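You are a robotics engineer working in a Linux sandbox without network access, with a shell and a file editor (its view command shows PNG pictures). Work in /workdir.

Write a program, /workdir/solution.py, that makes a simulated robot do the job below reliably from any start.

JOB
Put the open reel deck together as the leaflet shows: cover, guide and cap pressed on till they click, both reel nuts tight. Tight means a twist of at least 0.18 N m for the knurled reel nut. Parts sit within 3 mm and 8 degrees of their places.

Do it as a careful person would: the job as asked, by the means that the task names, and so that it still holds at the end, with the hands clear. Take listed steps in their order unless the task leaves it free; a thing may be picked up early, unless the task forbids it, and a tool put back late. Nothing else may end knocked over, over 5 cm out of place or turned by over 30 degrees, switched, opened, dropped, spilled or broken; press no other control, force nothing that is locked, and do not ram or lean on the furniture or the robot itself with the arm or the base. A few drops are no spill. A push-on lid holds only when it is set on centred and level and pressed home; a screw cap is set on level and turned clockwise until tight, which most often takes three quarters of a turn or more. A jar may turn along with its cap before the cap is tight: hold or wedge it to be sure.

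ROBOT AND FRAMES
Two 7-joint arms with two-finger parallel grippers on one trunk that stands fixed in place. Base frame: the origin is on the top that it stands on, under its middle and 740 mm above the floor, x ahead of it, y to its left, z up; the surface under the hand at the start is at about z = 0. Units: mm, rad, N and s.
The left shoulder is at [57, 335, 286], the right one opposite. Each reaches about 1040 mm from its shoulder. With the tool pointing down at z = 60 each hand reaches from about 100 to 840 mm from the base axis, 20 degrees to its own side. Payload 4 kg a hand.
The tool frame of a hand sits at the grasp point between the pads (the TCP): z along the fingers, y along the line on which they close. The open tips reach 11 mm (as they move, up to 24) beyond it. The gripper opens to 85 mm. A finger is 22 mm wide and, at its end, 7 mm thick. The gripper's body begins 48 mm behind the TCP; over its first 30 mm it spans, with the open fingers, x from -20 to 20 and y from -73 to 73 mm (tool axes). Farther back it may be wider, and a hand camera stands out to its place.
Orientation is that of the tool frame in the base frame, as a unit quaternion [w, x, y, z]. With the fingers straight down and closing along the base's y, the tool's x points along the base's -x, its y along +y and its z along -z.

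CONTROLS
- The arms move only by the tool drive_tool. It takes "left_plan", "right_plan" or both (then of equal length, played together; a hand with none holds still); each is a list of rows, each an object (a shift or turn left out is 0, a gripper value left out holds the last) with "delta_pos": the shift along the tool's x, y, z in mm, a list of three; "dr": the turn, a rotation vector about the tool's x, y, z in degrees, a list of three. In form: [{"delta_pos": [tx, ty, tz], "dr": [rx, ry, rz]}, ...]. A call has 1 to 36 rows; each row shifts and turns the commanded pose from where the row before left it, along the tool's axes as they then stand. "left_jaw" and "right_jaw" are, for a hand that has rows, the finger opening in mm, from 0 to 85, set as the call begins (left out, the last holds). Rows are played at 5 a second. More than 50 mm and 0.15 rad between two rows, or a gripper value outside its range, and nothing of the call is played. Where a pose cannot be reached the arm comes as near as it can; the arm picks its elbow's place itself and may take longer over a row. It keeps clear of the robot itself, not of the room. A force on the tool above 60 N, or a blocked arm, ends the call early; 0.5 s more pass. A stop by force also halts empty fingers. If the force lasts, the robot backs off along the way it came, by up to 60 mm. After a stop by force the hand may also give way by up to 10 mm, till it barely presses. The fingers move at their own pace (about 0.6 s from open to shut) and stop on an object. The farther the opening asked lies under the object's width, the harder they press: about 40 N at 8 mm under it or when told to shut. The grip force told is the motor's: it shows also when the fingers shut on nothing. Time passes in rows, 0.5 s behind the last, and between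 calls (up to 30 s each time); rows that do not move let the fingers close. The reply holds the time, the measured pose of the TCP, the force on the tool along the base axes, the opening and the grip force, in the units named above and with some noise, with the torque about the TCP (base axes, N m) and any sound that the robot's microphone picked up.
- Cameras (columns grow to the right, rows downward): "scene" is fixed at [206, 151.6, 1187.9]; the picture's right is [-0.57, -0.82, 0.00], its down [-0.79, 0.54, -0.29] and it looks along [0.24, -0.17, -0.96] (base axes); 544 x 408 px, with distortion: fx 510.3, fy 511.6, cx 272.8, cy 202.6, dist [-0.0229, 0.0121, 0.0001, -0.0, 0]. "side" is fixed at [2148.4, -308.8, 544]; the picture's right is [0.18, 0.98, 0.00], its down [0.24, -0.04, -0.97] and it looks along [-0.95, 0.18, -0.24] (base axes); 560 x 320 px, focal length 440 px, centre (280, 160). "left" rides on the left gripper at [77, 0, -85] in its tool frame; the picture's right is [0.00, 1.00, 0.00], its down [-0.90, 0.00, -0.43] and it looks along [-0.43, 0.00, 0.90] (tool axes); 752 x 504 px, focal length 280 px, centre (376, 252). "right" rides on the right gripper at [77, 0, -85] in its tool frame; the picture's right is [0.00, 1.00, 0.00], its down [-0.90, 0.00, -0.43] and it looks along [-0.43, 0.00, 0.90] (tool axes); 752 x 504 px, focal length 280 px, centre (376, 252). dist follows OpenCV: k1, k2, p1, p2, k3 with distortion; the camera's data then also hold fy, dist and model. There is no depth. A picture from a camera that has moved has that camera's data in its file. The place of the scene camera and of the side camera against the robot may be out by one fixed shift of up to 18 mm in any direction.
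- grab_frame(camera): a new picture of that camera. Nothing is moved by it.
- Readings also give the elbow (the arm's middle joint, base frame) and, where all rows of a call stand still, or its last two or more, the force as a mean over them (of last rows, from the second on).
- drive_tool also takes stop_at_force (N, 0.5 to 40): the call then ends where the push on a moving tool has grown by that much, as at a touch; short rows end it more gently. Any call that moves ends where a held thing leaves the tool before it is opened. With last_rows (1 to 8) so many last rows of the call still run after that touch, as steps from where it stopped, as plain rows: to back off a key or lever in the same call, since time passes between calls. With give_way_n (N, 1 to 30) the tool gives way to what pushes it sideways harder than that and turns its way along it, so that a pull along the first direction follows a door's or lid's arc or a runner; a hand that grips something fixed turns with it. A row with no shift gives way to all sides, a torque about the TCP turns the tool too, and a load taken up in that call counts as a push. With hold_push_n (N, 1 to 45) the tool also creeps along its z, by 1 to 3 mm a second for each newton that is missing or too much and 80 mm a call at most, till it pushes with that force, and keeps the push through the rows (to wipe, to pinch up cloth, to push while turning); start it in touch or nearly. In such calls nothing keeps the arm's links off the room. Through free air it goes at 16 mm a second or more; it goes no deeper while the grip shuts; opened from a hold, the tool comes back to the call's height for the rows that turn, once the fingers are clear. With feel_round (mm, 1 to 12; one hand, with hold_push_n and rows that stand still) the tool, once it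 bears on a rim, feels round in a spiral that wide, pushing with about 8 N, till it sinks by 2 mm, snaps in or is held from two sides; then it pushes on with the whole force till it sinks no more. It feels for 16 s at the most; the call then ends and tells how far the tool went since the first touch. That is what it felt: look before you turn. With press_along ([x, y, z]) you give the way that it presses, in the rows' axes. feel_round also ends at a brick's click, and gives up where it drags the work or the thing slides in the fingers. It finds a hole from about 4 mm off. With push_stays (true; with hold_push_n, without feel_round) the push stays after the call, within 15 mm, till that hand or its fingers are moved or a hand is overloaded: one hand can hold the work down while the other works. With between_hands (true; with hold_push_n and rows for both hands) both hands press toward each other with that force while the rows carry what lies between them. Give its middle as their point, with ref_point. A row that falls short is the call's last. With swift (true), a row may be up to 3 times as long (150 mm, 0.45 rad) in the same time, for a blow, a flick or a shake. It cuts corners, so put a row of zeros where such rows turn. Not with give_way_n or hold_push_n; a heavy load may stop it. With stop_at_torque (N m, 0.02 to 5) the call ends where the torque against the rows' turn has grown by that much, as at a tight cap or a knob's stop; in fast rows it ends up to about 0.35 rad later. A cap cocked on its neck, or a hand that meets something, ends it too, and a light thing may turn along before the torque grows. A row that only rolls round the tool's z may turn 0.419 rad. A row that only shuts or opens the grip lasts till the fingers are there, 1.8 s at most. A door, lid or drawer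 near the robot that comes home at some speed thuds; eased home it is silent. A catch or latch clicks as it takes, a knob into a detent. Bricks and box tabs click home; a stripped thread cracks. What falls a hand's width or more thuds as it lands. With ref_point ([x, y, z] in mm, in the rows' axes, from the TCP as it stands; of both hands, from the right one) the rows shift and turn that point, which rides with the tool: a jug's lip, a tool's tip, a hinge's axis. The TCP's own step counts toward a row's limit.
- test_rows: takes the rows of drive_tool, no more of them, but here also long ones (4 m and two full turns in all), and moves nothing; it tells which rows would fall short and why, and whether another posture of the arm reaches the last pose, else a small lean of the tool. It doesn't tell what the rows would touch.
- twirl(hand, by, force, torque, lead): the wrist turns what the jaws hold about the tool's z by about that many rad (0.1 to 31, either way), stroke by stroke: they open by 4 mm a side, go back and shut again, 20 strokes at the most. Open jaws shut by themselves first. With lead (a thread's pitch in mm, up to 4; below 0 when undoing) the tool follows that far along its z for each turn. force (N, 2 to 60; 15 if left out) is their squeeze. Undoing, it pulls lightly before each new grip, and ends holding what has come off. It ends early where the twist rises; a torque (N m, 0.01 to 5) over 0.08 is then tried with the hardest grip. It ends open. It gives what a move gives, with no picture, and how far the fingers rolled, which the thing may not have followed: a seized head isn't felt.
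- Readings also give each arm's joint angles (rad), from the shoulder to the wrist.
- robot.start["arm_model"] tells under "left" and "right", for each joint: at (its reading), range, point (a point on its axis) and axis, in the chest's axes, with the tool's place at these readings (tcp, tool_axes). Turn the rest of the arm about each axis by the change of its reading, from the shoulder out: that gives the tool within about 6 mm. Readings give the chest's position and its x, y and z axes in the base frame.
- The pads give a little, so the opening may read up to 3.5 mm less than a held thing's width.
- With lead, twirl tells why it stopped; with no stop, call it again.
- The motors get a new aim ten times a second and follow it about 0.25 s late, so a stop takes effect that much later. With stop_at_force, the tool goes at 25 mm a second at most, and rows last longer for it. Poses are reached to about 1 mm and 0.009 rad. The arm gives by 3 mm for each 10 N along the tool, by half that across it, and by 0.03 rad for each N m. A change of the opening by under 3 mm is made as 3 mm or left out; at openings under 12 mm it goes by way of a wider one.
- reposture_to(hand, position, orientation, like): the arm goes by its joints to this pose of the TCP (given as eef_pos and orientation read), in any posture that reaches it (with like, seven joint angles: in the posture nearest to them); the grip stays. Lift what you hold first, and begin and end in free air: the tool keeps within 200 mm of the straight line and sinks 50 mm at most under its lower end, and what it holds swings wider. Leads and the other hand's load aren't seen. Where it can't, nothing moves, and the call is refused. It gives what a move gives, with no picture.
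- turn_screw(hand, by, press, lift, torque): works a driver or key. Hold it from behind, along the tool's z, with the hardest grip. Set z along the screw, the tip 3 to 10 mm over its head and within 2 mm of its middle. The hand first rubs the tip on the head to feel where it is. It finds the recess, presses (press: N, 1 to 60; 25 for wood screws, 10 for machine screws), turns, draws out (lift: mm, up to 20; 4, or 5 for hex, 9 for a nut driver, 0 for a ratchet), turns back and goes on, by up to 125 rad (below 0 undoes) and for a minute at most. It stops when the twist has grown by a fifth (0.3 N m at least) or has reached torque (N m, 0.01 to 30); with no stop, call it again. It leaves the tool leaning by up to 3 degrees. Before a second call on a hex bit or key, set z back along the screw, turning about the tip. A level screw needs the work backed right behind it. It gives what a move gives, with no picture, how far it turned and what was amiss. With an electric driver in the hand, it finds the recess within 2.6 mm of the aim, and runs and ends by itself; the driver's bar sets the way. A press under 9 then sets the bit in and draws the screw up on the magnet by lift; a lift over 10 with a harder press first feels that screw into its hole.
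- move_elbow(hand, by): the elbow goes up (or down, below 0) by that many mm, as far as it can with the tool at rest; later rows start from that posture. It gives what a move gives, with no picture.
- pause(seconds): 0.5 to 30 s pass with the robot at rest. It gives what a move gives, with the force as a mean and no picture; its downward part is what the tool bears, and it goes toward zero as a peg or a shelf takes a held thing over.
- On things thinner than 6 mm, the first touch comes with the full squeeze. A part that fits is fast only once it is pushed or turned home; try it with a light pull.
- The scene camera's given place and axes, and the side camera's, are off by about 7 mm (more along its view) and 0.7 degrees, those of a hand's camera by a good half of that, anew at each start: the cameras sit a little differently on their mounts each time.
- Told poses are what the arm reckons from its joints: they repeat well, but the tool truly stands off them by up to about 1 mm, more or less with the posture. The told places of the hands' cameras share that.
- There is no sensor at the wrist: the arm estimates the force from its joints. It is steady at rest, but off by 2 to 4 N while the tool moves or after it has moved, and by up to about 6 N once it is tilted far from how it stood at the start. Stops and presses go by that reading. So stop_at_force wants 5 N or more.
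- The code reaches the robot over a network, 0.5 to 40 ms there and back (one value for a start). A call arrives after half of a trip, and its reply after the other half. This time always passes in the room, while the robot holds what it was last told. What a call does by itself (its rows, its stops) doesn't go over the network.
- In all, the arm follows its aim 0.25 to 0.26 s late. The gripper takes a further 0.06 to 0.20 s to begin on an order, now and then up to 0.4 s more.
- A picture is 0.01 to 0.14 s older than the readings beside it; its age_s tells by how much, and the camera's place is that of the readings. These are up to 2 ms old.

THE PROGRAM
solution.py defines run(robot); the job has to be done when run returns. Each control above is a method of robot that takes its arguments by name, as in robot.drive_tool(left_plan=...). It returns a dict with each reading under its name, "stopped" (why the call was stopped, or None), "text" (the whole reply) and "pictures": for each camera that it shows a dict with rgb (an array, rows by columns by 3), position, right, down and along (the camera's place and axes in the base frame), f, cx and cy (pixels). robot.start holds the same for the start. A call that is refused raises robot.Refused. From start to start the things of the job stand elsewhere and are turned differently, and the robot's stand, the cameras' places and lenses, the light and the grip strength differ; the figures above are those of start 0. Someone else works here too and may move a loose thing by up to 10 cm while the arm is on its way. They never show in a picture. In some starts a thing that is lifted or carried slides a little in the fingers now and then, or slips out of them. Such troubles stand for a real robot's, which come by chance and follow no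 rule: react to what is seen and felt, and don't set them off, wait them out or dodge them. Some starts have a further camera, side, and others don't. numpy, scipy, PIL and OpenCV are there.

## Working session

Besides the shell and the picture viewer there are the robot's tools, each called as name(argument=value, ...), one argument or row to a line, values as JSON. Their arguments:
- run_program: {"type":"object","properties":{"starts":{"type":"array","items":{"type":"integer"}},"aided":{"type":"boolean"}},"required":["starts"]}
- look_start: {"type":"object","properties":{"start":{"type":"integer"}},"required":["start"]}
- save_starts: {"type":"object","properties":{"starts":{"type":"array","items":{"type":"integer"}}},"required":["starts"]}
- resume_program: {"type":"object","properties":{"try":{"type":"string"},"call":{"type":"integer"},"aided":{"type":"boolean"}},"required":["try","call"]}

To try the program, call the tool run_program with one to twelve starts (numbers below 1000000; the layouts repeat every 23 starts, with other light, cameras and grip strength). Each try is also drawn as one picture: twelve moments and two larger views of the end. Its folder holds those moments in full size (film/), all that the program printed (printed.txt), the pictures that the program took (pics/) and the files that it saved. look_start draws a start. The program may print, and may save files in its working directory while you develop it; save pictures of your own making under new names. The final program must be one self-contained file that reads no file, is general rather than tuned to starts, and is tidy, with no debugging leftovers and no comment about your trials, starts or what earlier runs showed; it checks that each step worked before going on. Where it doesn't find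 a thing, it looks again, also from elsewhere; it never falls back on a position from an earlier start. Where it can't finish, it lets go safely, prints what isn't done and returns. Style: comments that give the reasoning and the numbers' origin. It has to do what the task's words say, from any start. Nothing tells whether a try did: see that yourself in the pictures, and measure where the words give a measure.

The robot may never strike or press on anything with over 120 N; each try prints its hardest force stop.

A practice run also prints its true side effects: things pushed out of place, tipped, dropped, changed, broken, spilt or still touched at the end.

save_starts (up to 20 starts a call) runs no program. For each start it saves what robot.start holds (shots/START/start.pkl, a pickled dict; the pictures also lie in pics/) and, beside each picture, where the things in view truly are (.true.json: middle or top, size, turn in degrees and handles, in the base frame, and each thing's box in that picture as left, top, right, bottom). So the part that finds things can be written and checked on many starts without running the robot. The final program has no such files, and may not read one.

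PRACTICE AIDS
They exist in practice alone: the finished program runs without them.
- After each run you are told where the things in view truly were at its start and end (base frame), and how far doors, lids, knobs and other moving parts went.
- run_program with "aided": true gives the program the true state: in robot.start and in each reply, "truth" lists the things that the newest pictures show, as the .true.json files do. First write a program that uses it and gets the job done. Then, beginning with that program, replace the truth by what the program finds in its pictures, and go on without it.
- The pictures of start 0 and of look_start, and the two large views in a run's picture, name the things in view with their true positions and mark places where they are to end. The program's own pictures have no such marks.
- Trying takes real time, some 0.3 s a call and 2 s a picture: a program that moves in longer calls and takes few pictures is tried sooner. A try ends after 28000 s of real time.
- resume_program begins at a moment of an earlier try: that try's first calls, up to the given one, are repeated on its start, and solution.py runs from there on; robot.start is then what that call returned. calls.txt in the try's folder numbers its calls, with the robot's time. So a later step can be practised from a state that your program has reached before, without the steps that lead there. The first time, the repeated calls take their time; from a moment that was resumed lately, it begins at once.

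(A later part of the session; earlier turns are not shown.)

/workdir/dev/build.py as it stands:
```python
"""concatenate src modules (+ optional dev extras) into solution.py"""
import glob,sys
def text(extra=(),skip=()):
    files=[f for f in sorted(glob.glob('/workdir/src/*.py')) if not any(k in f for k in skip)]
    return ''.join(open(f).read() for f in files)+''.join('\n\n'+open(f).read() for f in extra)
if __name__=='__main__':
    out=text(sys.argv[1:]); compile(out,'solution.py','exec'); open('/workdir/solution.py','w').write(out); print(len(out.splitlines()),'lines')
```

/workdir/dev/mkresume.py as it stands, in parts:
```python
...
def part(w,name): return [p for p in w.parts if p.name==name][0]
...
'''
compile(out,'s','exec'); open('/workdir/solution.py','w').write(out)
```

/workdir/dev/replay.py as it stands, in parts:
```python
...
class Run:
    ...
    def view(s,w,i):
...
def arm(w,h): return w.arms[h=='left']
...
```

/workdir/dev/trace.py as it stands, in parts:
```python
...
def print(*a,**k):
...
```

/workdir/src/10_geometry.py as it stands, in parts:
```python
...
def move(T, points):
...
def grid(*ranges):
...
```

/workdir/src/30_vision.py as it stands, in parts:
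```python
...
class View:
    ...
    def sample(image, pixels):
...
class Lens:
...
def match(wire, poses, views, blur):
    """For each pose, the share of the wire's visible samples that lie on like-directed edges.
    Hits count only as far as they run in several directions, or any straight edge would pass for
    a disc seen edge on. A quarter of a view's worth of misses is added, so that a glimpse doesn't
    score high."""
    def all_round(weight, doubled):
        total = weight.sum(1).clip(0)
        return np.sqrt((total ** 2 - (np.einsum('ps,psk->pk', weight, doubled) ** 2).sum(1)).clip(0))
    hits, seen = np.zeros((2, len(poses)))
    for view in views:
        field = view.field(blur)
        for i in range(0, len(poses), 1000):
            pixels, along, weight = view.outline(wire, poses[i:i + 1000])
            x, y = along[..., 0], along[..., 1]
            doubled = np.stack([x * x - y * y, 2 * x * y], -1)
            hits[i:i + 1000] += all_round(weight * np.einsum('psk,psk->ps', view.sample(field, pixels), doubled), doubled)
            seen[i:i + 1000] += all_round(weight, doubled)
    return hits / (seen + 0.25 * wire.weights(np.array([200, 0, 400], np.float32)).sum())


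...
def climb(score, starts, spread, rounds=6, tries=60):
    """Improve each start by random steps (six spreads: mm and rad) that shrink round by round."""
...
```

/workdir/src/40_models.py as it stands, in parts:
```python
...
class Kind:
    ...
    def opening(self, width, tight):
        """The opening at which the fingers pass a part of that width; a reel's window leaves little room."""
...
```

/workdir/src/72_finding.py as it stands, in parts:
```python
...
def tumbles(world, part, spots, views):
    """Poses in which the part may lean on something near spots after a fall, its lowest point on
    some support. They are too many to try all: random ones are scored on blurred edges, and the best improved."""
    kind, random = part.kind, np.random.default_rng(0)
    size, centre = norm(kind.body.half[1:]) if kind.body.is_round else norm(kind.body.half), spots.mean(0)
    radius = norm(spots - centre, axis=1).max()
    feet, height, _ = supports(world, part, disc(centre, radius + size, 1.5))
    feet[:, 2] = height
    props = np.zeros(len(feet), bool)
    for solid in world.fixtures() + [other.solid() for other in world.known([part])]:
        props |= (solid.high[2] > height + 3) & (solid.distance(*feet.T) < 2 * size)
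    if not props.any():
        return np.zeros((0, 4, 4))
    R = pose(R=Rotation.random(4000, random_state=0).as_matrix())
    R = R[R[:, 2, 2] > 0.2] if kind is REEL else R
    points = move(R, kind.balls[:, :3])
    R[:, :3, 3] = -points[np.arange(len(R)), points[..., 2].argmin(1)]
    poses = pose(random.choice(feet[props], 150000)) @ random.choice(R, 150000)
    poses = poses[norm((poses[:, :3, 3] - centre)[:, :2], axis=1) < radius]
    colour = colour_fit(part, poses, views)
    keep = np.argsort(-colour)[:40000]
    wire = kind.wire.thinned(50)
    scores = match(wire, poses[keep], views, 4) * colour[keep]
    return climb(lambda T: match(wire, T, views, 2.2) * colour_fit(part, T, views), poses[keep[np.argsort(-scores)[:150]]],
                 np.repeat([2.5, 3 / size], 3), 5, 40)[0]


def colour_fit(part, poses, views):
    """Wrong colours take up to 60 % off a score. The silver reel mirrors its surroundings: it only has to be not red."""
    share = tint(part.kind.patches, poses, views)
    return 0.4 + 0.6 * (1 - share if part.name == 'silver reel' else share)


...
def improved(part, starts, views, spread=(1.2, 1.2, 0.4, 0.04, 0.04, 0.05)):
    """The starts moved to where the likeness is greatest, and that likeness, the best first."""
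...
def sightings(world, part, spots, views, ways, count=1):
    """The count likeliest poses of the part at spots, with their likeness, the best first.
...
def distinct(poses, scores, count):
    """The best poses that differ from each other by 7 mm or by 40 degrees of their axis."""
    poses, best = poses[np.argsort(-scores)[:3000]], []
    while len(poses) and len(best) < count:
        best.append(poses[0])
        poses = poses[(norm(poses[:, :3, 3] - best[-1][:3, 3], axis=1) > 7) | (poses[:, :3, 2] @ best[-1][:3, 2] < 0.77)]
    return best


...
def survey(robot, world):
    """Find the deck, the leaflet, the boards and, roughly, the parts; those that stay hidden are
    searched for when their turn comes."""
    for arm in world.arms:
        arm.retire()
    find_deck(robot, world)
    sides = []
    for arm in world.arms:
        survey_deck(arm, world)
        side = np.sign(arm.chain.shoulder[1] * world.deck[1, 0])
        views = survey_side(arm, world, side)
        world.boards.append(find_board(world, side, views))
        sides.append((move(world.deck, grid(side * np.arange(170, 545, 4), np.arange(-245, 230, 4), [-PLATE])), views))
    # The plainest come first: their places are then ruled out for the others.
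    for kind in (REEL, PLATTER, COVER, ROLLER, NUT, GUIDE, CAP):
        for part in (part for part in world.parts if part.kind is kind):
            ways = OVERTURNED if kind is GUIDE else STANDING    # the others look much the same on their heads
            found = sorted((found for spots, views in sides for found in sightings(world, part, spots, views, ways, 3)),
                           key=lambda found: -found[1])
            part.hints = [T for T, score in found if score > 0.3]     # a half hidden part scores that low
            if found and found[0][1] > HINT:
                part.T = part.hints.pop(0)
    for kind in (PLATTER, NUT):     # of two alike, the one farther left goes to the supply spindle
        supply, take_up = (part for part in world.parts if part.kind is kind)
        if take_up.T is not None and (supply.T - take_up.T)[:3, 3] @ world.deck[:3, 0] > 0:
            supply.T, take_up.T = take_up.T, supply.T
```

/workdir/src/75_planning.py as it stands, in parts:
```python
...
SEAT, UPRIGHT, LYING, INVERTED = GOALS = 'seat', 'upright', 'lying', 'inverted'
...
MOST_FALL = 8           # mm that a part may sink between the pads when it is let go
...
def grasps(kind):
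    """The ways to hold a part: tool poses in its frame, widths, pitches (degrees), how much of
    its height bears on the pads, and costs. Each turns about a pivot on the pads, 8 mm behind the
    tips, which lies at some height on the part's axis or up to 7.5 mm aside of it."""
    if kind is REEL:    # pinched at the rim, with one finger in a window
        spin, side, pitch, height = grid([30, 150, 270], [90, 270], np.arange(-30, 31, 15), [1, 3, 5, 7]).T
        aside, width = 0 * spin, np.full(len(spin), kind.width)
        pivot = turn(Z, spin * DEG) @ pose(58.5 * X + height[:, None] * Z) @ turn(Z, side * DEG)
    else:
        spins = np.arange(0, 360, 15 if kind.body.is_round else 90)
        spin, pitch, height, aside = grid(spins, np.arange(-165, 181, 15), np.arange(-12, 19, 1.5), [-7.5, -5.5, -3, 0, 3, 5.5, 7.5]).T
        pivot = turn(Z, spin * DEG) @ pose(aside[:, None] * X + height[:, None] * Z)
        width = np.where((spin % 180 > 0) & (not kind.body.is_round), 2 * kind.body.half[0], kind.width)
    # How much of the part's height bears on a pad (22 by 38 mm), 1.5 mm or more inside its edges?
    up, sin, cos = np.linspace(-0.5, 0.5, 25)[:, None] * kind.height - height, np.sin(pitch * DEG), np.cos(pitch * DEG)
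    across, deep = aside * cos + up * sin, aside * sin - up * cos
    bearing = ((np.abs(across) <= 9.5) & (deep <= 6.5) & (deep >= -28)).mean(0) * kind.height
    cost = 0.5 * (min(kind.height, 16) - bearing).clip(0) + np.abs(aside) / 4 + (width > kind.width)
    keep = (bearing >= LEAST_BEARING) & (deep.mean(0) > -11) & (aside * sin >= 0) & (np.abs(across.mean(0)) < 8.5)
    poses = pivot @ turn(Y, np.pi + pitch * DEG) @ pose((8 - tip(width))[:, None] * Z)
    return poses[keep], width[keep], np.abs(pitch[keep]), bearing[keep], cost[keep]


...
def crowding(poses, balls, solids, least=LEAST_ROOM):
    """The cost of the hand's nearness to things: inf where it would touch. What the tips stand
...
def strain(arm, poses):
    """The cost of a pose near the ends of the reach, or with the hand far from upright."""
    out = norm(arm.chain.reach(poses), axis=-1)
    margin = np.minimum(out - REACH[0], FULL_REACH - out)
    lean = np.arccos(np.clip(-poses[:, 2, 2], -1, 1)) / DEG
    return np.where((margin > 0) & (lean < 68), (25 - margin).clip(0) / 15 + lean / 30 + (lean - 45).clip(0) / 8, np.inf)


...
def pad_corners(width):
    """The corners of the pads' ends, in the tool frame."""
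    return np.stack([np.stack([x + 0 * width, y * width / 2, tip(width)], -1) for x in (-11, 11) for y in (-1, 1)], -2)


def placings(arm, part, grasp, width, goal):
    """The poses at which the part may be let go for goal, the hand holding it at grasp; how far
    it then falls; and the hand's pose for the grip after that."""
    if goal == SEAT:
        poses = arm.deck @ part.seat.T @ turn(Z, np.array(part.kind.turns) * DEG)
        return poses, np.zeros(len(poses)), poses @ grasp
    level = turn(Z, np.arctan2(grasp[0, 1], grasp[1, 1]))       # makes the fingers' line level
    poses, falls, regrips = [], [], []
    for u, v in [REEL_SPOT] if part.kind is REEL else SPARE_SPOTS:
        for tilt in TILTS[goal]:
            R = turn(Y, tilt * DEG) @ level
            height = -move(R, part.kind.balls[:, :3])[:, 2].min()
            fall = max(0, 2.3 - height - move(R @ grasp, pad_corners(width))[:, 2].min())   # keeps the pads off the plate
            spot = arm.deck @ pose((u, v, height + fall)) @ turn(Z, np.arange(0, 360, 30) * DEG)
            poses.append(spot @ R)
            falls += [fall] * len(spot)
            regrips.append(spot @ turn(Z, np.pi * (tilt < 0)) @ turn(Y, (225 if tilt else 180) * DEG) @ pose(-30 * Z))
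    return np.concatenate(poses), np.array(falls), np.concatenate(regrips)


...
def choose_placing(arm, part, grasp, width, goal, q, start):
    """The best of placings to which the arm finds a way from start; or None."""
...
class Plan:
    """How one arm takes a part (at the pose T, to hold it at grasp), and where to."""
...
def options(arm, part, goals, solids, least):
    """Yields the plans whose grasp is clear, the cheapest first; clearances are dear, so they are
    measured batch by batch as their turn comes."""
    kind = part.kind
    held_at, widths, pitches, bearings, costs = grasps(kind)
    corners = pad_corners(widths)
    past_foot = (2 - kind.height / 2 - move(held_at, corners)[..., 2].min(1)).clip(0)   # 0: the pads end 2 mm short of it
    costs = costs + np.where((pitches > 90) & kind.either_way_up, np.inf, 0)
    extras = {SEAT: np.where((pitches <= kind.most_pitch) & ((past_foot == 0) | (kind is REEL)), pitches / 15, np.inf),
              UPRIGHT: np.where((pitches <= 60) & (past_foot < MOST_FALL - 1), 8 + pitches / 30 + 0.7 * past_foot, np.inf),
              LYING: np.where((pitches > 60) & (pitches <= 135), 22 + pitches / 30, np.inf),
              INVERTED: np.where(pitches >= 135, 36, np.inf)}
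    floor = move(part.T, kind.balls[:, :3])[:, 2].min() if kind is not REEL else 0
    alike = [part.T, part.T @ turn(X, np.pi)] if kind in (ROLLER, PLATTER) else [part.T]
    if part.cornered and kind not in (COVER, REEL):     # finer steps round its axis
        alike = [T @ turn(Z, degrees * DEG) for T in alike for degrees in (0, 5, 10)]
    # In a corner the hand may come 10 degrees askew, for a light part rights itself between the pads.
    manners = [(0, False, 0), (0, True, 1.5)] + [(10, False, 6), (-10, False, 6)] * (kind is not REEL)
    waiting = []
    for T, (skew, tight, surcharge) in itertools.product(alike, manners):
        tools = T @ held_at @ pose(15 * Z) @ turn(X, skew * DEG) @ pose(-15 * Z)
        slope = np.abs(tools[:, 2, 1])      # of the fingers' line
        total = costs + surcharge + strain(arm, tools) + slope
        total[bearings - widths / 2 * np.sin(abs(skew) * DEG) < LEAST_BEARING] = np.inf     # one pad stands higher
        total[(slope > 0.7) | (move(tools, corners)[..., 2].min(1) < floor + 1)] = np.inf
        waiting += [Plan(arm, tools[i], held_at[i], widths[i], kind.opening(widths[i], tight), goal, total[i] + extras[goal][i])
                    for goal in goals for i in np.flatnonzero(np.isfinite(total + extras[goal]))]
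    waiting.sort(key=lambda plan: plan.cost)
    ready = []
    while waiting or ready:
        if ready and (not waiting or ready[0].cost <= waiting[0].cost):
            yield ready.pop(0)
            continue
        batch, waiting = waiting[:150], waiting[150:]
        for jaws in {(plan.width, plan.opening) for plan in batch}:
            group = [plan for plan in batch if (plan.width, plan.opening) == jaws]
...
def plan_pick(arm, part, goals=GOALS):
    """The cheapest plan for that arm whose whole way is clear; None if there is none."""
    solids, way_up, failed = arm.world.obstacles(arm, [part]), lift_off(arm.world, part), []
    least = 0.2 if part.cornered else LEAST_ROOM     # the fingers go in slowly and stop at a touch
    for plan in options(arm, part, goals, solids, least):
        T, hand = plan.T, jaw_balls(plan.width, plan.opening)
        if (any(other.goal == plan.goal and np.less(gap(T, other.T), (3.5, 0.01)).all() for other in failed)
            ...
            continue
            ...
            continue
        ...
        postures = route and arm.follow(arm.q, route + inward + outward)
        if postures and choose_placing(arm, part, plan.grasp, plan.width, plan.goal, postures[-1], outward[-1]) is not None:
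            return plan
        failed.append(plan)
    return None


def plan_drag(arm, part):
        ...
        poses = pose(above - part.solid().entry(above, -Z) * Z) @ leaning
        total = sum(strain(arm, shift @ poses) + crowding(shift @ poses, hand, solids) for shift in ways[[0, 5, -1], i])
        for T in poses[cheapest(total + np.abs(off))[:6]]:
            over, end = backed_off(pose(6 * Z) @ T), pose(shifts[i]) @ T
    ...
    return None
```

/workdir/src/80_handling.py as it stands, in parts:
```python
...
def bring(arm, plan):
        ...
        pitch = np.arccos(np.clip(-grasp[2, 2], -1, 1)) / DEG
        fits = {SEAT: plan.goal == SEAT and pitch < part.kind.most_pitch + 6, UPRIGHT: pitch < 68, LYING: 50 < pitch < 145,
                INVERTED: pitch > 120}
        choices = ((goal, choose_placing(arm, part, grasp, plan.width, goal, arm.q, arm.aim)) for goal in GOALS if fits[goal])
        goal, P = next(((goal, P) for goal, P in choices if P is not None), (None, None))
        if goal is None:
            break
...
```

```bash
cd /workdir && python3 - <<'E'
def sub(p,*pairs):
    s=open('src/'+p).read()
    for a,b in pairs:
        assert s.count(a)==1,(p,a); s=s.replace(a,b)
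    open('src/'+p,'w').write(s)
sub('30_vision.py',('''            hits[i:i + 1000] += all_round(weight * np.einsum('psk,psk->ps', view.sample(field, pixels), doubled), doubled)
''','''            agreement = np.einsum('psk,psk->ps', view.sample(field, pixels), doubled)
            hits[i:i + 1000] += all_round(weight * agreement, doubled)
'''))
sub('72_finding.py',('''    return climb(lambda T: match(wire, T, views, 2.2) * colour_fit(part, T, views), poses[keep[np.argsort(-scores)[:150]]],
                 np.repeat([2.5, 3 / size], 3), 5, 40)[0]
''','''    return climb(lambda T: match(wire, T, views, 2.2) * colour_fit(part, T, views),
                 poses[keep[np.argsort(-scores)[:150]]], np.repeat([2.5, 3 / size], 3), 5, 40)[0]
'''),('''    """Wrong colours take up to 60 % off a score. The silver reel mirrors its surroundings: it only has to be not red."""
''','''    """Wrong colours take up to 60 % off a score. The silver reel mirrors its surroundings, so it
    only has to be not red."""
'''),('''        poses = poses[(norm(poses[:, :3, 3] - best[-1][:3, 3], axis=1) > 7) | (poses[:, :3, 2] @ best[-1][:3, 2] < 0.77)]
''','''        apart = norm(poses[:, :3, 3] - best[-1][:3, 3], axis=1) > 7
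        poses = poses[apart | (poses[:, :3, 2] @ best[-1][:3, 2] < np.cos(40 * DEG))]
'''),('''            found = sorted((found for spots, views in sides for found in sightings(world, part, spots, views, ways, 3)),
                           key=lambda found: -found[1])
''','''            found = [found for spots, views in sides for found in sightings(world, part, spots, views, ways, 3)]
            found.sort(key=lambda found: -found[1])
'''),('''    """Poses in which the part may lean on something near spots after a fall, its lowest point on
    some support. They are too many to try all: random ones are scored on blurred edges, and the best improved."""
''','''    """Poses in which the part may lean on something near spots after a fall, its lowest point on
    some support. They are too many to try all: random ones are scored on blurred edges, and the
    best improved."""
'''))
sub('75_planning.py',('''        spin, pitch, height, aside = grid(spins, np.arange(-165, 181, 15), np.arange(-12, 19, 1.5), [-7.5, -5.5, -3, 0, 3, 5.5, 7.5]).T
''','''        spin, pitch, height, aside = grid(spins, np.arange(-165, 181, 15), np.arange(-12, 19, 1.5),
                                          [-7.5, -5.5, -3, 0, 3, 5.5, 7.5]).T
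'''),('''    up, sin, cos = np.linspace(-0.5, 0.5, 25)[:, None] * kind.height - height, np.sin(pitch * DEG), np.cos(pitch * DEG)
''','''    up = np.linspace(-0.5, 0.5, 25)[:, None] * kind.height - height
    sin, cos = np.sin(pitch * DEG), np.cos(pitch * DEG)
'''),('''    return np.where((margin > 0) & (lean < 68), (25 - margin).clip(0) / 15 + lean / 30 + (lean - 45).clip(0) / 8, np.inf)
''','''    cost = (25 - margin).clip(0) / 15 + lean / 30 + (lean - 45).clip(0) / 8
    return np.where((margin > 0) & (lean < 68), cost, np.inf)
'''),('''    return np.stack([np.stack([x + 0 * width, y * width / 2, tip(width)], -1) for x in (-11, 11) for y in (-1, 1)], -2)
''','''    return np.stack([np.stack([x + 0 * width, y * width / 2, tip(width)], -1)
                     for x in (-11, 11) for y in (-1, 1)], -2)
'''),('''            fall = max(0, 2.3 - height - move(R @ grasp, pad_corners(width))[:, 2].min())   # keeps the pads off the plate
''','''            fall = max(0, 2.3 - height - move(R @ grasp, pad_corners(width))[:, 2].min())   # pads off the plate
'''),('''    past_foot = (2 - kind.height / 2 - move(held_at, corners)[..., 2].min(1)).clip(0)   # 0: the pads end 2 mm short of it
    costs = costs + np.where((pitches > 90) & kind.either_way_up, np.inf, 0)
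    extras = {SEAT: np.where((pitches <= kind.most_pitch) & ((past_foot == 0) | (kind is REEL)), pitches / 15, np.inf),
              UPRIGHT: np.where((pitches <= 60) & (past_foot < MOST_FALL - 1), 8 + pitches / 30 + 0.7 * past_foot, np.inf),
''','''    # For its seat, the pads have to end 2 mm short of the part's foot; by how much do they miss that?
    past = (2 - kind.height / 2 - move(held_at, corners)[..., 2].min(1)).clip(0)
    costs = costs + np.where((pitches > 90) & kind.either_way_up, np.inf, 0)
    extras = {SEAT: np.where((pitches <= kind.most_pitch) & ((past == 0) | (kind is REEL)), pitches / 15, np.inf),
              UPRIGHT: np.where((pitches <= 60) & (past < MOST_FALL - 1), 8 + pitches / 30 + 0.7 * past, np.inf),
'''),('''        waiting += [Plan(arm, tools[i], held_at[i], widths[i], kind.opening(widths[i], tight), goal, total[i] + extras[goal][i])
                    for goal in goals for i in np.flatnonzero(np.isfinite(total + extras[goal]))]
''','''        for goal in goals:
            cost = total + extras[goal]
            waiting += [Plan(arm, tools[i], held_at[i], widths[i], kind.opening(widths[i], tight), goal, cost[i])
                        for i in np.flatnonzero(np.isfinite(cost))]
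'''),('''        if postures and choose_placing(arm, part, plan.grasp, plan.width, plan.goal, postures[-1], outward[-1]) is not None:
            return plan
''','''        if postures and choose_placing(arm, part, plan.grasp, plan.width, plan.goal,
                                       postures[-1], outward[-1]) is not None:
            return plan
'''),('''        total = sum(strain(arm, shift @ poses) + crowding(shift @ poses, hand, solids) for shift in ways[[0, 5, -1], i])
''','''        total = sum(strain(arm, T) + crowding(T, hand, solids) for T in ways[[0, 5, -1], i, None] @ poses)
'''))
sub('80_handling.py',('''        fits = {SEAT: plan.goal == SEAT and pitch < part.kind.most_pitch + 6, UPRIGHT: pitch < 68, LYING: 50 < pitch < 145,
                INVERTED: pitch > 120}
        choices = ((goal, choose_placing(arm, part, grasp, plan.width, goal, arm.q, arm.aim)) for goal in GOALS if fits[goal])
''','''        fits = {SEAT: plan.goal == SEAT and pitch < part.kind.most_pitch + 6, UPRIGHT: pitch < 68,
                LYING: 50 < pitch < 145, INVERTED: pitch > 120}
        choices = ((goal, choose_placing(arm, part, grasp, plan.width, goal, arm.q, arm.aim))
                   for goal in GOALS if fits[goal])
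'''))
open('src/00_head.py','w').write('''"""Put the open reel deck together as its leaflet shows: head cover; pinch roller and tape guide;
roller cap; platters; reels; reel nuts.

The hand cameras find the deck, and with it their own mounts, and then the parts. Each part is
measured from close by just before it is taken, measured again in the fingers, felt onto its post,
pressed till it snaps or screwed till it is tight, and looked at in its seat. A part that has been
moved or has slipped is searched for, and one that can't be fitted in the grip at hand is set down
on the deck's plate and taken anew.

Units are mm, rad and N, and degrees where it says so.
"""
''')
E
awk 'length>120{print FILENAME":"FNR": "length}' src/*.py; python3 dev/build.py; cat > dev/lint.py <<'E'
import ast,re,collections
s=open('/workdir/solution.py').read(); t=ast.parse(s)
names=collections.Counter(re.findall(r'[A-Za-z_]\w*',re.sub(r'(?s)""".*?"""|#[^\n]*','',s)))
for n in ast.walk(t):
    if isinstance(n,(ast.FunctionDef,ast.ClassDef)) and names[n.name]<2: print('unused def',n.name)
    if isinstance(n,ast.FunctionDef):
        loads={x.id for x in ast.walk(n) if isinstance(x,ast.Name) and isinstance(x.ctx,ast.Load)}
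        for x in ast.walk(n):
            if isinstance(x,ast.Name) and isinstance(x.ctx,ast.Store) and x.id not in loads and x.id!='_': print('unused local',n.name,x.id)
        for a in n.args.args:
            if a.arg not in loads: print('unused arg',n.name,a.arg)
for n in t.body:
    if isinstance(n,ast.Assign):
        for x in ast.walk(n):
            if isinstance(x,ast.Name) and isinstance(x.ctx,ast.Store) and names[x.id]<2: print('unused const',x.id)
import builtins
defined={x.id for x in ast.walk(t) if isinstance(x,ast.Name) and isinstance(x.ctx,ast.Store)}|{x.name for x in ast.walk(t) if isinstance(x,(ast.FunctionDef,ast.ClassDef,ast.ExceptHandler))}|{x.arg for x in ast.walk(t) if isinstance(x,ast.arg)}|{(a.asname or a.name) for x in ast.walk(t) if isinstance(x,(ast.Import,ast.ImportFrom)) for a in x.names}
print('undefined',{x.id for x in ast.walk(t) if isinstance(x,ast.Name)}-defined-set(dir(builtins)))
E
python3 dev/lint.py; cat dev/d6.py dev/mkresume.py dev/chaos.py
```

```text
2043 lines
unused def run
undefined set()
exec(open('/workdir/dev/replay.py').read())
np.set_printoptions(precision=1)
bad=sum((pickle.load(open(f'/tmp/bad{i}.pkl','rb')) for i in (1,2)),[]); RR={}
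src=build.text(skip=['90_']); i=src.index('def plan_drag'); f=src[i:src.index('\n\n\n',i)]
exec(f.replace("    # A leaning","    print('   ',room[0,0],np.isfinite(cost).sum())\n    # A leaning").replace("        for T in poses[ch","        print(np.isfinite(total).sum(),end=' ')\n        for T in poses[ch"))
for res,d,i,T in bad:
    if 'drag' in res: continue
    R=RR.get(d) or RR.setdefault(d,Run(d.split('/')[-1])); r=R.rec[i]; w=R.world(r); p=part(w,r['args'][1]); p.T=T
    for x in w.arms: x.aim=x.T=x.rest_pose(); x.q=x.chain.posture(x.T); x.held=None
    L=inv(w.deck)@T; print(d[-7:],p.name,L[:3,3].round(),L[:3,2])
    for x in w.arms: print(bool(plan_drag(x,p)))
"""mkresume.py run fn n body.py : a program that starts from a recorded world state"""
import sys,pickle,base64,zlib; sys.path.insert(0,'/workdir/dev'); import build
name,fn,n,body=sys.argv[1:5]
D=pickle.load(open(f'/workdir/runs/{name}/trace.pkl','rb'))
rec=[r for r in D['rec'] if r['fn']==fn and r['views'][1]==int(n)][0]
blob=base64.b64encode(zlib.compress(pickle.dumps((rec['state'],{k:D['start'][k] for k in ('arm_model','chest position','chest axes')})))).decode()
out=build.text(['/workdir/dev/trace.py'])+f'''
import base64,zlib
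STATE,START=pickle.loads(zlib.decompress(base64.b64decode({blob!r})))
def restore(robot):
    st=STATE; w=World(); w.deck,w.leaflet,w.boards=st['deck'],st['leaflet'],list(st['boards'])
    for p,(T,f,l,sh) in zip(w.parts,st['parts']): p.T,p.fitted,p.last_seen,p.shunned=T,f,l,sh
    for k in START: robot.start.setdefault(k,START[k])
    w.arms=[Arm(robot,h,w) for h in ('right','left')]
    for a,d in zip(w.arms,st['arms']): a.lens.mount,a.lens.gains,a.deck=d['mount'],d['gains'],d['deck']
    return w
def part(w,name): return [p for p in w.parts if p.name==name][0]
'''+open(body).read()+'''
_run=body
'''
compile(out,'s','exec'); open('/workdir/solution.py','w').write(out)
import random
RND=random.Random(); S['drops']=collections.Counter(); S['searches']=0
_travel=Arm.travel
def travel(self,*goals):
    p=self.held
    if p and S.pop('fresh',False) and RND.random()<(1,0.25,0)[min(2,S['drops'][p.name])]:
        S['drops'][p.name]+=1
        path=next(filter(None,map(self.route,goals)),None)
        if path:
            k=RND.randrange(1,max(2,len(path)-1)); self.drive(path[:max(0,k-2)]); self.drive((path+path[-1:]*4)[max(0,k-2):k+2],self.width+8)
            self.drive([self.aim]*8); print('  DROP',p.name,f'{k}/{len(path)}',(inv(self.world.deck)@self.T@self.in_hand)[:3,3]); S['searches']=0
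            self.shut()
    _travel(self,*goals)
Arm.travel=travel
_pick=pick
def pick(plan,part):
    _pick(plan,part); S['fresh']=True
_sg=sightings
def sightings(world,part,spots,views,ways,count=1):
    if count>1:
        S['searches']+=1
        if S['searches']>5: raise GiveUp('too many searches')
    return _sg(world,part,spots,views,ways,count)
_adv=advance
def advance(world,part,attempt):
    try:
        if attempt>7: raise GiveUp('too many attempts')
        _adv(world,part,attempt)
    except GiveUp as e:
        print(f'CHAOS: skipped {part.name}: {e} #{S["n"]}'); part.fitted=True; S['searches']=0
```

```bash
cd /workdir && python3 dev/build.py dev/trace.py
```

```text
2126 lines
```

run_program(
  starts=[63,69,70,71,72,73,74,75,76,77,79,81],
  aided=true,
)

```text
start 63: the program ran to its end; ended at 1382 s after 431 calls; force stops 0; side effects: none; picture: runs/028_start63/film.png
truly, at the start (base frame, mm): open reel deck middle [508.0, 12.0, 53.0], turned 41.0 degrees; reel platter middle [312.0, -120.0, 16.0], turned -99.0 degrees; silver tape reel middle [231.0, -129.0, 50.0], turned 18.0 degrees; reel platter middle [824.0, 365.0, 7.0], turned 34.0 degrees; empty red reel middle [654.0, 279.0, 50.0], turned 65.0 degrees; rubber pinch roller middle [725.0, 336.0, 16.0], turned 30.0 degrees; knurled reel nut middle [364.0, -240.0, 18.0], turned 62.0 degrees; knurled reel nut middle [688.0, 131.0, 18.0], turned 166.0 degrees; roller cap middle [160.0, -92.0, 16.0], turned -74.0 degrees; brass tape guide middle [442.0, -250.0, 18.0], turned 58.0 degrees; head cover middle [900.0, 190.0, 17.0], turned -141.0 degrees; reel board middle [277.0, -188.0, 27.0], turned 38.0 degrees; blue synth lead middle [624.0, 533.0, 2.0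]; green synth lead middle [656.0, 566.0, 2.0]; white synth lead middle [689.0, 598.0, 2.0]
truly, at the end (base frame, mm): open reel deck middle [508.0, 12.0, 53.0], turned 41.0 degrees; reel platter middle [416.0, -4.0, 77.0], turned 107.0 degrees; silver tape reel middle [416.0, -4.0, 90.0], turned 161.0 degrees; reel platter middle [537.0, 101.0, 77.0], turned 32.0 degrees; empty red reel middle [536.0, 101.0, 90.0], turned 161.0 degrees; rubber pinch roller middle [610.0, 14.0, 77.0], turned 160.0 degrees; knurled reel nut middle [416.0, -4.0, 104.0], turned 127.0 degrees; knurled reel nut middle [536.0, 101.0, 104.0], turned -109.0 degrees; roller cap middle [610.0, 14.0, 91.0], turned -55.0 degrees; brass tape guide middle [483.0, -87.0, 79.0], turned 52.0 degrees; head cover middle [544.0, -29.0, 80.0], turned 41.0 degrees; reel deck leaflet middle [267.0, 238.0, 133.0], turned 40.0 degrees; blue synth lead middle [624.0, 533.0, 2.0]; green synth lead middle [656.0, 566.0, 2.0]
the roller cap is not where it was; trying again
the roller cap has been moved; trying again
The deck is put together.
cpu 159 pics 98

start 69: the program ran to its end; ended at 1274 s after 374 calls; force stops 0; side effects: none; picture: runs/028_start69/film.png
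truly, at the start (base frame, mm): open reel deck middle [507.0, 26.0, 53.0], turned 43.0 degrees; reel platter middle [171.0, -179.0, 16.0], turned -50.0 degrees; silver tape reel middle [237.0, -153.0, 50.0], turned 33.0 degrees; reel platter middle [794.0, 301.0, 15.0], turned 114.0 degrees; empty red reel middle [680.0, 268.0, 50.0], turned 68.0 degrees; rubber pinch roller middle [918.0, 243.0, 7.0], turned 91.0 degrees; knurled reel nut middle [441.0, -225.0, 18.0], turned -28.0 degrees; knurled reel nut middle [690.0, 153.0, 18.0], turned 20.0 degrees; roller cap middle [242.0, -339.0, 7.0], turned 40.0 degrees; brass tape guide middle [161.0, -346.0, 9.0], turned -63.0 degrees; head cover middle [775.0, 211.0, 21.0], turned -29.0 degrees; reel board middle [297.0, -198.0, 27.0], turned 53.0 degrees; blue synth lead middle [624.0, 533.0, 2.0]; green synth lead middle [656.0, 566.0, 2.0]; white synth lead middle [689.0, 598.0, 2.0]; blue synth plug middle [697.0, 442.0, 7.0], turned 45.0 degrees
truly, at the end (base frame, mm): open reel deck middle [507.0, 26.0, 53.0], turned 43.0 degrees; reel platter middle [415.0, 7.0, 77.0], turned 82.0 degrees; silver tape reel middle [416.0, 7.0, 90.0], turned 163.0 degrees; reel platter middle [533.0, 115.0, 77.0], turned -132.0 degrees; empty red reel middle [532.0, 115.0, 90.0], turned 162.0 degrees; rubber pinch roller middle [608.0, 30.0, 77.0], turned 121.0 degrees; knurled reel nut middle [415.0, 6.0, 104.0], turned -31.0 degrees; knurled reel nut middle [533.0, 115.0, 104.0], turned 82.0 degrees; roller cap middle [609.0, 30.0, 91.0], turned -64.0 degrees; brass tape guide middle [484.0, -75.0, 79.0], turned -30.0 degrees; head cover middle [544.0, -15.0, 80.0], turned 43.0 degrees; blue synth lead middle [624.0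, 533.0, 2.0]; reel deck leaflet middle [241.0, 225.0, 133.0], turned 33.0 degrees; green synth lead middle [656.0, 566.0, 2.0]
the pinch roller left the fingers; trying again
The deck is put together.
cpu 134 pics 87

start 70: the program ran to its end; ended at 1341 s after 434 calls; force stops 0; side effects: none; picture: runs/028_start70/film.png
truly, at the start (base frame, mm): open reel deck middle [448.0, -15.0, 53.0], turned 51.0 degrees; reel platter middle [168.0, -337.0, 15.0], turned 156.0 degrees; silver tape reel middle [167.0, -203.0, 50.0], turned 29.0 degrees; reel platter middle [586.0, 311.0, 16.0], turned 44.0 degrees; empty red reel middle [606.0, 242.0, 50.0], turned 66.0 degrees; rubber pinch roller middle [720.0, 86.0, 16.0], turned 38.0 degrees; knurled reel nut middle [95.0, -251.0, 18.0], turned 133.0 degrees; knurled reel nut middle [847.0, 245.0, 9.0], turned 77.0 degrees; roller cap middle [415.0, -279.0, 7.0], turned 55.0 degrees; brass tape guide middle [272.0, -409.0, 18.0], turned 83.0 degrees; head cover middle [721.0, 277.0, 19.0], turned -24.0 degrees; reel deck leaflet middle [195.0, 205.0, 133.0], turned 45.0 degrees; roller board middle [660.0, 190.0, 27.0], turned 46.0 degrees; reel board middle [223.0, -253.0, 27.0], turned 49.0 degrees
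truly, at the end (base frame, mm): open reel deck middle [448.0, -15.0, 53.0], turned 51.0 degrees; reel platter middle [361.0, -47.0, 77.0], turned 79.0 degrees; silver tape reel middle [361.0, -47.0, 90.0], turned 52.0 degrees; reel platter middle [462.0, 77.0, 77.0], turned 76.0 degrees; empty red reel middle [462.0, 78.0, 90.0], turned 50.0 degrees; rubber pinch roller middle [548.0, 4.0, 77.0], turned -2.0 degrees; knurled reel nut middle [361.0, -47.0, 104.0], turned 162.0 degrees; knurled reel nut middle [461.0, 78.0, 104.0], turned -164.0 degrees; roller cap middle [549.0, 5.0, 91.0], turned -159.0 degrees; brass tape guide middle [440.0, -117.0, 79.0], turned 94.0 degrees; head cover middle [491.0, -49.0, 80.0], turned -129.0 degrees; blue synth lead middle [588.0, 498.0, 2.0]; green synth lead middle [621.0, 530.0, 2.0]; white synth lead middle [653.0, 563.0, 2.0]; blue synth plug middle [661.0, 407.0, 7.0], turned 45.0 degrees; blue synth plug middle [679.0, 425.0, 7.0], turned 45.0 degrees
the take-up nut left the fingers; trying again
The deck is put together.
cpu 147 pics 97

start 71: the simulator could not run this start; take another

start 72: the program ran to its end; ended at 1902 s after 686 calls; force stops 0; side effects: none; picture: runs/028_start72/film.png
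truly, at the start (base frame, mm): open reel deck middle [487.0, 19.0, 53.0], turned 47.0 degrees; reel platter middle [309.0, -377.0, 16.0], turned 117.0 degrees; silver tape reel middle [246.0, -168.0, 50.0], turned 21.0 degrees; reel platter middle [638.0, 183.0, 16.0], turned 31.0 degrees; empty red reel middle [647.0, 283.0, 50.0], turned 64.0 degrees; rubber pinch roller middle [590.0, 347.0, 13.0], turned 9.0 degrees; knurled reel nut middle [425.0, -233.0, 18.0], turned 41.0 degrees; knurled reel nut middle [779.0, 372.0, 9.0], turned 45.0 degrees; roller cap middle [279.0, -93.0, 16.0], turned -13.0 degrees; brass tape guide middle [375.0, -213.0, 18.0], turned -171.0 degrees; head cover middle [883.0, 243.0, 12.0], turned -50.0 degrees; reel deck leaflet middle [228.0, 255.0, 133.0], turned 45.0 degrees; reel board middle [296.0, -225.0, 27.0], turned 41.0 degrees; roller board middle [699.0, 229.0, 27.0], turned 44.0 degrees
truly, at the end (base frame, mm): open reel deck middle [487.0, 19.0, 53.0], turned 47.0 degrees; reel platter middle [397.0, -6.0, 77.0], turned 165.0 degrees; silver tape reel middle [397.0, -6.0, 90.0], turned 167.0 degrees; reel platter middle [507.0, 111.0, 77.0], turned 116.0 degrees; empty red reel middle [507.0, 111.0, 90.0], turned -75.0 degrees; rubber pinch roller middle [588.0, 31.0, 77.0], turned 29.0 degrees; knurled reel nut middle [397.0, -6.0, 104.0], turned 159.0 degrees; knurled reel nut middle [506.0, 110.0, 104.0], turned -7.0 degrees; roller cap middle [588.0, 31.0, 91.0], turned 76.0 degrees; brass tape guide middle [471.0, -82.0, 79.0], turned 37.0 degrees; head cover middle [527.0, -18.0, 80.0], turned 45.0 degrees; blue synth lead middle [624.0, 533.0, 2.0]; reel deck leaflet middle [228.0, 255.0, 133.0], turned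 45.0 degrees; green synth lead middle [656.0, 566.0, 2.0]
the red reel does not go onto its post; trying again
the take-up nut does not come free; trying again
the take-up nut does not come free; trying again
the take-up nut does not come free; trying again
the take-up nut does not come free; trying again
the take-up nut does not come free; trying again
the take-up nut does not come free; trying again
the take-up nut does not come free; trying again
the take-up nut does not come free; trying again
the take-up nut does not come free; trying again
the take-up nut does not come free; trying again
the take-up nut does not come free; trying again
the take-up nut does not come free; trying again
the take-up nut does not come free; trying again
the take-up nut could not be fitted
Not done: take-up nut
cpu 259 pics 162

start 73: the program ran to its end; ended at 1239 s after 383 calls; force stops 0; side effects: none; picture: runs/028_start73/film.png
truly, at the start (base frame, mm): open reel deck middle [489.0, -1.0, 53.0], turned 36.0 degrees; reel platter middle [203.0, -321.0, 12.0], turned 162.0 degrees; silver tape reel middle [209.0, -171.0, 50.0], turned 27.0 degrees; reel platter middle [808.0, 286.0, 12.0], turned 31.0 degrees; empty red reel middle [651.0, 281.0, 50.0], turned 64.0 degrees; rubber pinch roller middle [559.0, 295.0, 16.0], turned -18.0 degrees; knurled reel nut middle [300.0, -162.0, 18.0], turned 92.0 degrees; knurled reel nut middle [877.0, 216.0, 9.0], turned -105.0 degrees; roller cap middle [410.0, -274.0, 16.0], turned -65.0 degrees; brass tape guide middle [254.0, -91.0, 18.0], turned -49.0 degrees; head cover middle [686.0, 172.0, 21.0], turned -160.0 degrees; reel deck leaflet middle [256.0, 258.0, 133.0], turned 46.0 degrees; reel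 board middle [264.0, -222.0, 27.0], turned 47.0 degrees; roller board middle [704.0, 227.0, 27.0], turned 44.0 degrees
truly, at the end (base frame, mm): open reel deck middle [489.0, -1.0, 53.0], turned 36.0 degrees; reel platter middle [396.0, -9.0, 77.0], turned -102.0 degrees; silver tape reel middle [396.0, -10.0, 90.0], turned 156.0 degrees; reel platter middle [525.0, 85.0, 77.0], turned 4.0 degrees; empty red reel middle [526.0, 85.0, 90.0], turned 156.0 degrees; rubber pinch roller middle [590.0, -8.0, 77.0], turned -9.0 degrees; knurled reel nut middle [396.0, -9.0, 104.0], turned 81.0 degrees; knurled reel nut middle [525.0, 85.0, 104.0], turned -90.0 degrees; roller cap middle [590.0, -8.0, 91.0], turned -53.0 degrees; brass tape guide middle [454.0, -98.0, 79.0], turned 107.0 degrees; head cover middle [521.0, -45.0, 80.0], turned -144.0 degrees; reel deck leaflet middle [256.0, 258.0, 133.0], turned 46.0 degrees; blue synth lead middle [624.0, 533.0, 2.0]; green synth lead middle [656.0, 566.0, 2.0]
The deck is put together.
cpu 130 pics 86

start 74: the program ran to its end; ended at 1296 s after 392 calls; force stops 0; side effects: none; picture: runs/028_start74/film.png
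truly, at the start (base frame, mm): open reel deck middle [489.0, -10.0, 53.0], turned 49.0 degrees; reel platter middle [249.0, -311.0, 16.0], turned -136.0 degrees; silver tape reel middle [222.0, -155.0, 50.0], turned 21.0 degrees; reel platter middle [792.0, 378.0, 7.0], turned 60.0 degrees; empty red reel middle [627.0, 276.0, 50.0], turned 63.0 degrees; rubber pinch roller middle [897.0, 218.0, 7.0], turned 49.0 degrees; knurled reel nut middle [313.0, -393.0, 14.0], turned -93.0 degrees; knurled reel nut middle [755.0, 227.0, 18.0], turned -102.0 degrees; roller cap middle [188.0, -367.0, 7.0], turned 53.0 degrees; brass tape guide middle [402.0, -240.0, 18.0], turned 37.0 degrees; head cover middle [709.0, 337.0, 20.0], turned 70.0 degrees; reel deck leaflet middle [234.0, 249.0, 133.0], turned 48.0 degrees; reel board middle [271.0, -212.0, 27.0], turned 41.0 degrees; roller board middle [677.0, 221.0, 27.0], turned 43.0 degrees
truly, at the end (base frame, mm): open reel deck middle [489.0, -10.0, 53.0], turned 49.0 degrees; reel platter middle [400.0, -39.0, 77.0], turned -117.0 degrees; silver tape reel middle [400.0, -39.0, 90.0], turned 49.0 degrees; reel platter middle [505.0, 81.0, 77.0], turned 84.0 degrees; empty red reel middle [506.0, 81.0, 90.0], turned 168.0 degrees; rubber pinch roller middle [590.0, 4.0, 77.0], turned 89.0 degrees; knurled reel nut middle [400.0, -39.0, 104.0], turned 176.0 degrees; knurled reel nut middle [505.0, 81.0, 104.0], turned 9.0 degrees; roller cap middle [590.0, 5.0, 91.0], turned 6.0 degrees; brass tape guide middle [476.0, -113.0, 79.0], turned 177.0 degrees; head cover middle [530.0, -47.0, 80.0], turned 49.0 degrees; blue synth lead middle [624.0, 533.0, 2.0]; reel deck leaflet middle [234.0, 249.0, 133.0], turned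 48.0 degrees; green synth lead middle [656.0, 566.0, 2.0]
the roller cap left the fingers; trying again
The deck is put together.
cpu 148 pics 89

start 75: the program ran to its end; ended at 1354 s after 433 calls; force stops 0; side effects: none; picture: runs/028_start75/film.png
truly, at the start (base frame, mm): open reel deck middle [482.0, 22.0, 53.0], turned 40.0 degrees; reel platter middle [328.0, -298.0, 16.0], turned 58.0 degrees; silver tape reel middle [246.0, -165.0, 50.0], turned 19.0 degrees; reel platter middle [770.0, 263.0, 16.0], turned 168.0 degrees; empty red reel middle [650.0, 271.0, 50.0], turned 67.0 degrees; rubber pinch roller middle [775.0, 129.0, 16.0], turned 64.0 degrees; knurled reel nut middle [269.0, -100.0, 18.0], turned -56.0 degrees; knurled reel nut middle [850.0, 355.0, 9.0], turned 58.0 degrees; roller cap middle [326.0, -384.0, 16.0], turned -142.0 degrees; brass tape guide middle [403.0, -183.0, 12.0], turned -53.0 degrees; head cover middle [673.0, 160.0, 21.0], turned 96.0 degrees; reel board middle [293.0, -223.0, 27.0], turned 39.0 degrees; blue synth lead middle [624.0, 533.0, 2.0]; green synth lead middle [656.0, 566.0, 2.0]; white synth lead middle [689.0, 598.0, 2.0]; blue synth plug middle [697.0, 442.0, 7.0], turned 45.0 degrees
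truly, at the end (base frame, mm): open reel deck middle [482.0, 22.0, 53.0], turned 40.0 degrees; reel platter middle [390.0, 8.0, 77.0], turned -115.0 degrees; silver tape reel middle [391.0, 8.0, 90.0], turned 160.0 degrees; reel platter middle [513.0, 109.0, 77.0], turned -77.0 degrees; empty red reel middle [513.0, 110.0, 90.0], turned 160.0 degrees; rubber pinch roller middle [584.0, 21.0, 77.0], turned 36.0 degrees; knurled reel nut middle [390.0, 8.0, 104.0], turned 68.0 degrees; knurled reel nut middle [513.0, 110.0, 104.0], turned -167.0 degrees; roller cap middle [584.0, 21.0, 91.0], turned -71.0 degrees; brass tape guide middle [454.0, -77.0, 79.0], turned 70.0 degrees; head cover middle [517.0, -20.0, 80.0], turned 40.0 degrees; reel deck leaflet middle [263.0, 244.0, 133.0], turned 57.0 degrees; blue synth lead middle [624.0, 533.0, 2.0]; green synth lead middle [656.0, 566.0, 2.0]
The deck is put together.
cpu 143 pics 93

start 76: the program ran to its end; ended at 1327 s after 425 calls; force stops 0; side effects: none; picture: runs/028_start76/film.png
truly, at the start (base frame, mm): open reel deck middle [501.0, 5.0, 53.0], turned 49.0 degrees; reel platter middle [325.0, -209.0, 16.0], turned 36.0 degrees; silver tape reel middle [229.0, -130.0, 50.0], turned 23.0 degrees; reel platter middle [775.0, 324.0, 13.0], turned -122.0 degrees; empty red reel middle [647.0, 299.0, 50.0], turned 63.0 degrees; rubber pinch roller middle [800.0, 129.0, 16.0], turned -14.0 degrees; knurled reel nut middle [380.0, -315.0, 14.0], turned -3.0 degrees; knurled reel nut middle [758.0, 52.0, 9.0], turned 126.0 degrees; roller cap middle [147.0, -179.0, 16.0], turned -120.0 degrees; brass tape guide middle [260.0, -86.0, 18.0], turned -83.0 degrees; head cover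 middle [634.0, 393.0, 21.0], turned 161.0 degrees; reel deck leaflet middle [258.0, 229.0, 133.0], turned 47.0 degrees; roller board middle [698.0, 245.0, 27.0], turned 43.0 degrees; reel board middle [280.0, -186.0, 27.0], turned 43.0 degrees; blue synth plug middle [697.0, 442.0, 7.0], turned 45.0 degrees; blue synth plug middle [715.0, 460.0, 7.0], turned 45.0 degrees
truly, at the end (base frame, mm): open reel deck middle [501.0, 5.0, 53.0], turned 49.0 degrees; reel platter middle [413.0, -25.0, 77.0], turned -95.0 degrees; silver tape reel middle [413.0, -24.0, 90.0], turned 49.0 degrees; reel platter middle [517.0, 97.0, 77.0], turned -148.0 degrees; empty red reel middle [517.0, 98.0, 90.0], turned -71.0 degrees; rubber pinch roller middle [602.0, 22.0, 77.0], turned -12.0 degrees; knurled reel nut middle [413.0, -24.0, 104.0], turned 36.0 degrees; knurled reel nut middle [517.0, 97.0, 104.0], turned -110.0 degrees; roller cap middle [602.0, 21.0, 91.0], turned -48.0 degrees; brass tape guide middle [490.0, -97.0, 79.0], turned 126.0 degrees; head cover middle [543.0, -31.0, 80.0], turned 49.0 degrees; blue synth lead middle [624.0, 533.0, 2.0]; reel deck leaflet middle [258.0, 229.0, 133.0], turned 47.0 degrees; green synth lead middle [656.0, 566.0, 2.0]
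the roller cap left the fingers; trying again
The deck is put together.
cpu 141 pics 93

start 77: the program ran to its end; ended at 1177 s after 350 calls; force stops 0; side effects: none; picture: runs/028_start77/film.png
truly, at the start (base frame, mm): open reel deck middle [484.0, 4.0, 53.0], turned 40.0 degrees; reel platter middle [296.0, -259.0, 16.0], turned 179.0 degrees; silver tape reel middle [213.0, -178.0, 50.0], turned 29.0 degrees; reel platter middle [787.0, 376.0, 7.0], turned -123.0 degrees; empty red reel middle [632.0, 274.0, 50.0], turned 66.0 degrees; rubber pinch roller middle [788.0, 119.0, 16.0], turned 49.0 degrees; knurled reel nut middle [364.0, -336.0, 18.0], turned -144.0 degrees; knurled reel nut middle [596.0, 202.0, 18.0], turned 148.0 degrees; roller cap middle [377.0, -237.0, 16.0], turned 69.0 degrees; brass tape guide middle [233.0, -87.0, 18.0], turned -70.0 degrees; head cover middle [601.0, 360.0, 21.0], turned -29.0 degrees; reel deck leaflet middle [263.0, 262.0, 133.0], turned 52.0 degrees; reel board middle [269.0, -228.0, 27.0], turned 49.0 degrees; roller board middle [686.0, 221.0, 27.0], turned 46.0 degrees
truly, at the end (base frame, mm): open reel deck middle [484.0, 4.0, 53.0], turned 40.0 degrees; reel platter middle [392.0, -11.0, 77.0], turned -149.0 degrees; silver tape reel middle [391.0, -11.0, 90.0], turned 159.0 degrees; reel platter middle [514.0, 91.0, 77.0], turned -125.0 degrees; empty red reel middle [515.0, 92.0, 90.0], turned 40.0 degrees; rubber pinch roller middle [586.0, 3.0, 77.0], turned 99.0 degrees; knurled reel nut middle [392.0, -11.0, 104.0], turned 15.0 degrees; knurled reel nut middle [514.0, 92.0, 104.0], turned -101.0 degrees; roller cap middle [586.0, 3.0, 91.0], turned 76.0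 degrees; brass tape guide middle [456.0, -95.0, 79.0], turned -109.0 degrees; head cover middle [519.0, -38.0, 80.0], turned -140.0 degrees; reel deck leaflet middle [263.0, 262.0, 133.0], turned 52.0 degrees; blue synth lead middle [624.0, 533.0, 2.0]; green synth lead middle [656.0, 566.0, 2.0]
The deck is put together.
cpu 125 pics 81

start 79: the program ran to its end; ended at 1590 s after 482 calls; force stops 0; side effects: none; picture: runs/028_start79/film.png
truly, at the start (base frame, mm): open reel deck middle [477.0, 18.0, 53.0], turned 45.0 degrees; reel platter middle [219.0, -244.0, 16.0], turned 134.0 degrees; silver tape reel middle [211.0, -168.0, 50.0], turned 23.0 degrees; reel platter middle [750.0, 301.0, 16.0], turned -157.0 degrees; empty red reel middle [662.0, 297.0, 50.0], turned 61.0 degrees; rubber pinch roller middle [681.0, 166.0, 16.0], turned 148.0 degrees; knurled reel nut middle [337.0, -254.0, 18.0], turned 154.0 degrees; knurled reel nut middle [728.0, 29.0, 9.0], turned -28.0 degrees; roller cap middle [224.0, -69.0, 16.0], turned 157.0 degrees; brass tape guide middle [350.0, -147.0, 12.0], turned -58.0 degrees; head cover middle [825.0, 121.0, 19.0], turned 116.0 degrees; blue synth lead middle [624.0, 533.0, 2.0]; green synth lead middle [656.0, 566.0, 2.0]; reel board middle [262.0, -223.0, 27.0], turned 43.0 degrees; white synth lead middle [689.0, 598.0, 2.0]; blue synth plug middle [697.0, 442.0, 7.0], turned 45.0 degrees
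truly, at the end (base frame, mm): open reel deck middle [477.0, 18.0, 53.0], turned 45.0 degrees; reel platter middle [387.0, -5.0, 77.0], turned -180.0 degrees; silver tape reel middle [387.0, -5.0, 90.0], turned 165.0 degrees; reel platter middle [500.0, 108.0, 77.0], turned 176.0 degrees; empty red reel middle [500.0, 107.0, 90.0], turned 45.0 degrees; rubber pinch roller middle [579.0, 26.0, 77.0], turned -91.0 degrees; knurled reel nut middle [387.0, -5.0, 104.0], turned 79.0 degrees; knurled reel nut middle [500.0, 108.0, 104.0], turned 89.0 degrees; roller cap middle [579.0, 26.0, 91.0], turned 8.0 degrees; brass tape guide middle [458.0, -84.0, 79.0], turned 179.0 degrees; head cover middle [516.0, -21.0, 80.0], turned -135.0 degrees; blue synth lead middle [624.0, 533.0, 2.0]; reel deck leaflet middle [251.0, 240.0, 133.0], turned 42.0 degrees; green synth lead middle [656.0, 566.0, 2.0]
the tape guide left the fingers; trying again
the roller cap is not where it was; trying again
The deck is put together.
cpu 190 pics 117

start 81: the program ran to its end; ended at 1353 s after 415 calls; force stops 0; side effects: none; picture: runs/028_start81/film.png
truly, at the start (base frame, mm): open reel deck middle [504.0, 15.0, 53.0], turned 44.0 degrees; reel platter middle [166.0, -282.0, 15.0], turned 158.0 degrees; silver tape reel middle [198.0, -172.0, 50.0], turned 24.0 degrees; reel platter middle [898.0, 274.0, 7.0], turned 154.0 degrees; empty red reel middle [654.0, 279.0, 50.0], turned 65.0 degrees; rubber pinch roller middle [737.0, 294.0, 16.0], turned 145.0 degrees; knurled reel nut middle [439.0, -219.0, 9.0], turned -177.0 degrees; knurled reel nut middle [809.0, 348.0, 9.0], turned 168.0 degrees; roller cap middle [109.0, -151.0, 16.0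], turned 50.0 degrees; brass tape guide middle [319.0, -373.0, 18.0], turned 178.0 degrees; head cover middle [633.0, 193.0, 21.0], turned 110.0 degrees; reel board middle [250.0, -226.0, 27.0], turned 44.0 degrees; blue synth lead middle [624.0, 533.0, 2.0]
truly, at the end (base frame, mm): open reel deck middle [504.0, 15.0, 53.0], turned 44.0 degrees; reel platter middle [413.0, -6.0, 77.0], turned 61.0 degrees; silver tape reel middle [413.0, -6.0, 90.0], turned 164.0 degrees; reel platter middle [528.0, 104.0, 77.0], turned 166.0 degrees; empty red reel middle [529.0, 104.0, 90.0], turned -76.0 degrees; rubber pinch roller middle [605.0, 20.0, 77.0], turned -164.0 degrees; knurled reel nut middle [413.0, -6.0, 104.0], turned -47.0 degrees; knurled reel nut middle [529.0, 105.0, 104.0], turned 177.0 degrees; roller cap middle [606.0, 21.0, 91.0], turned 49.0 degrees; brass tape guide middle [482.0, -86.0, 79.0], turned -47.0 degrees; head cover middle [542.0, -25.0, 80.0], turned 44.0 degrees; blue synth lead middle [624.0, 533.0, 2.0]; reel deck leaflet middle [234.0, 245.0, 133.0], turned 48.0 degrees; green synth lead middle [656.0, 566.0, 2.0]
the roller cap is not where it was; trying again
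The deck is put together.
cpu 165 pics 99
```

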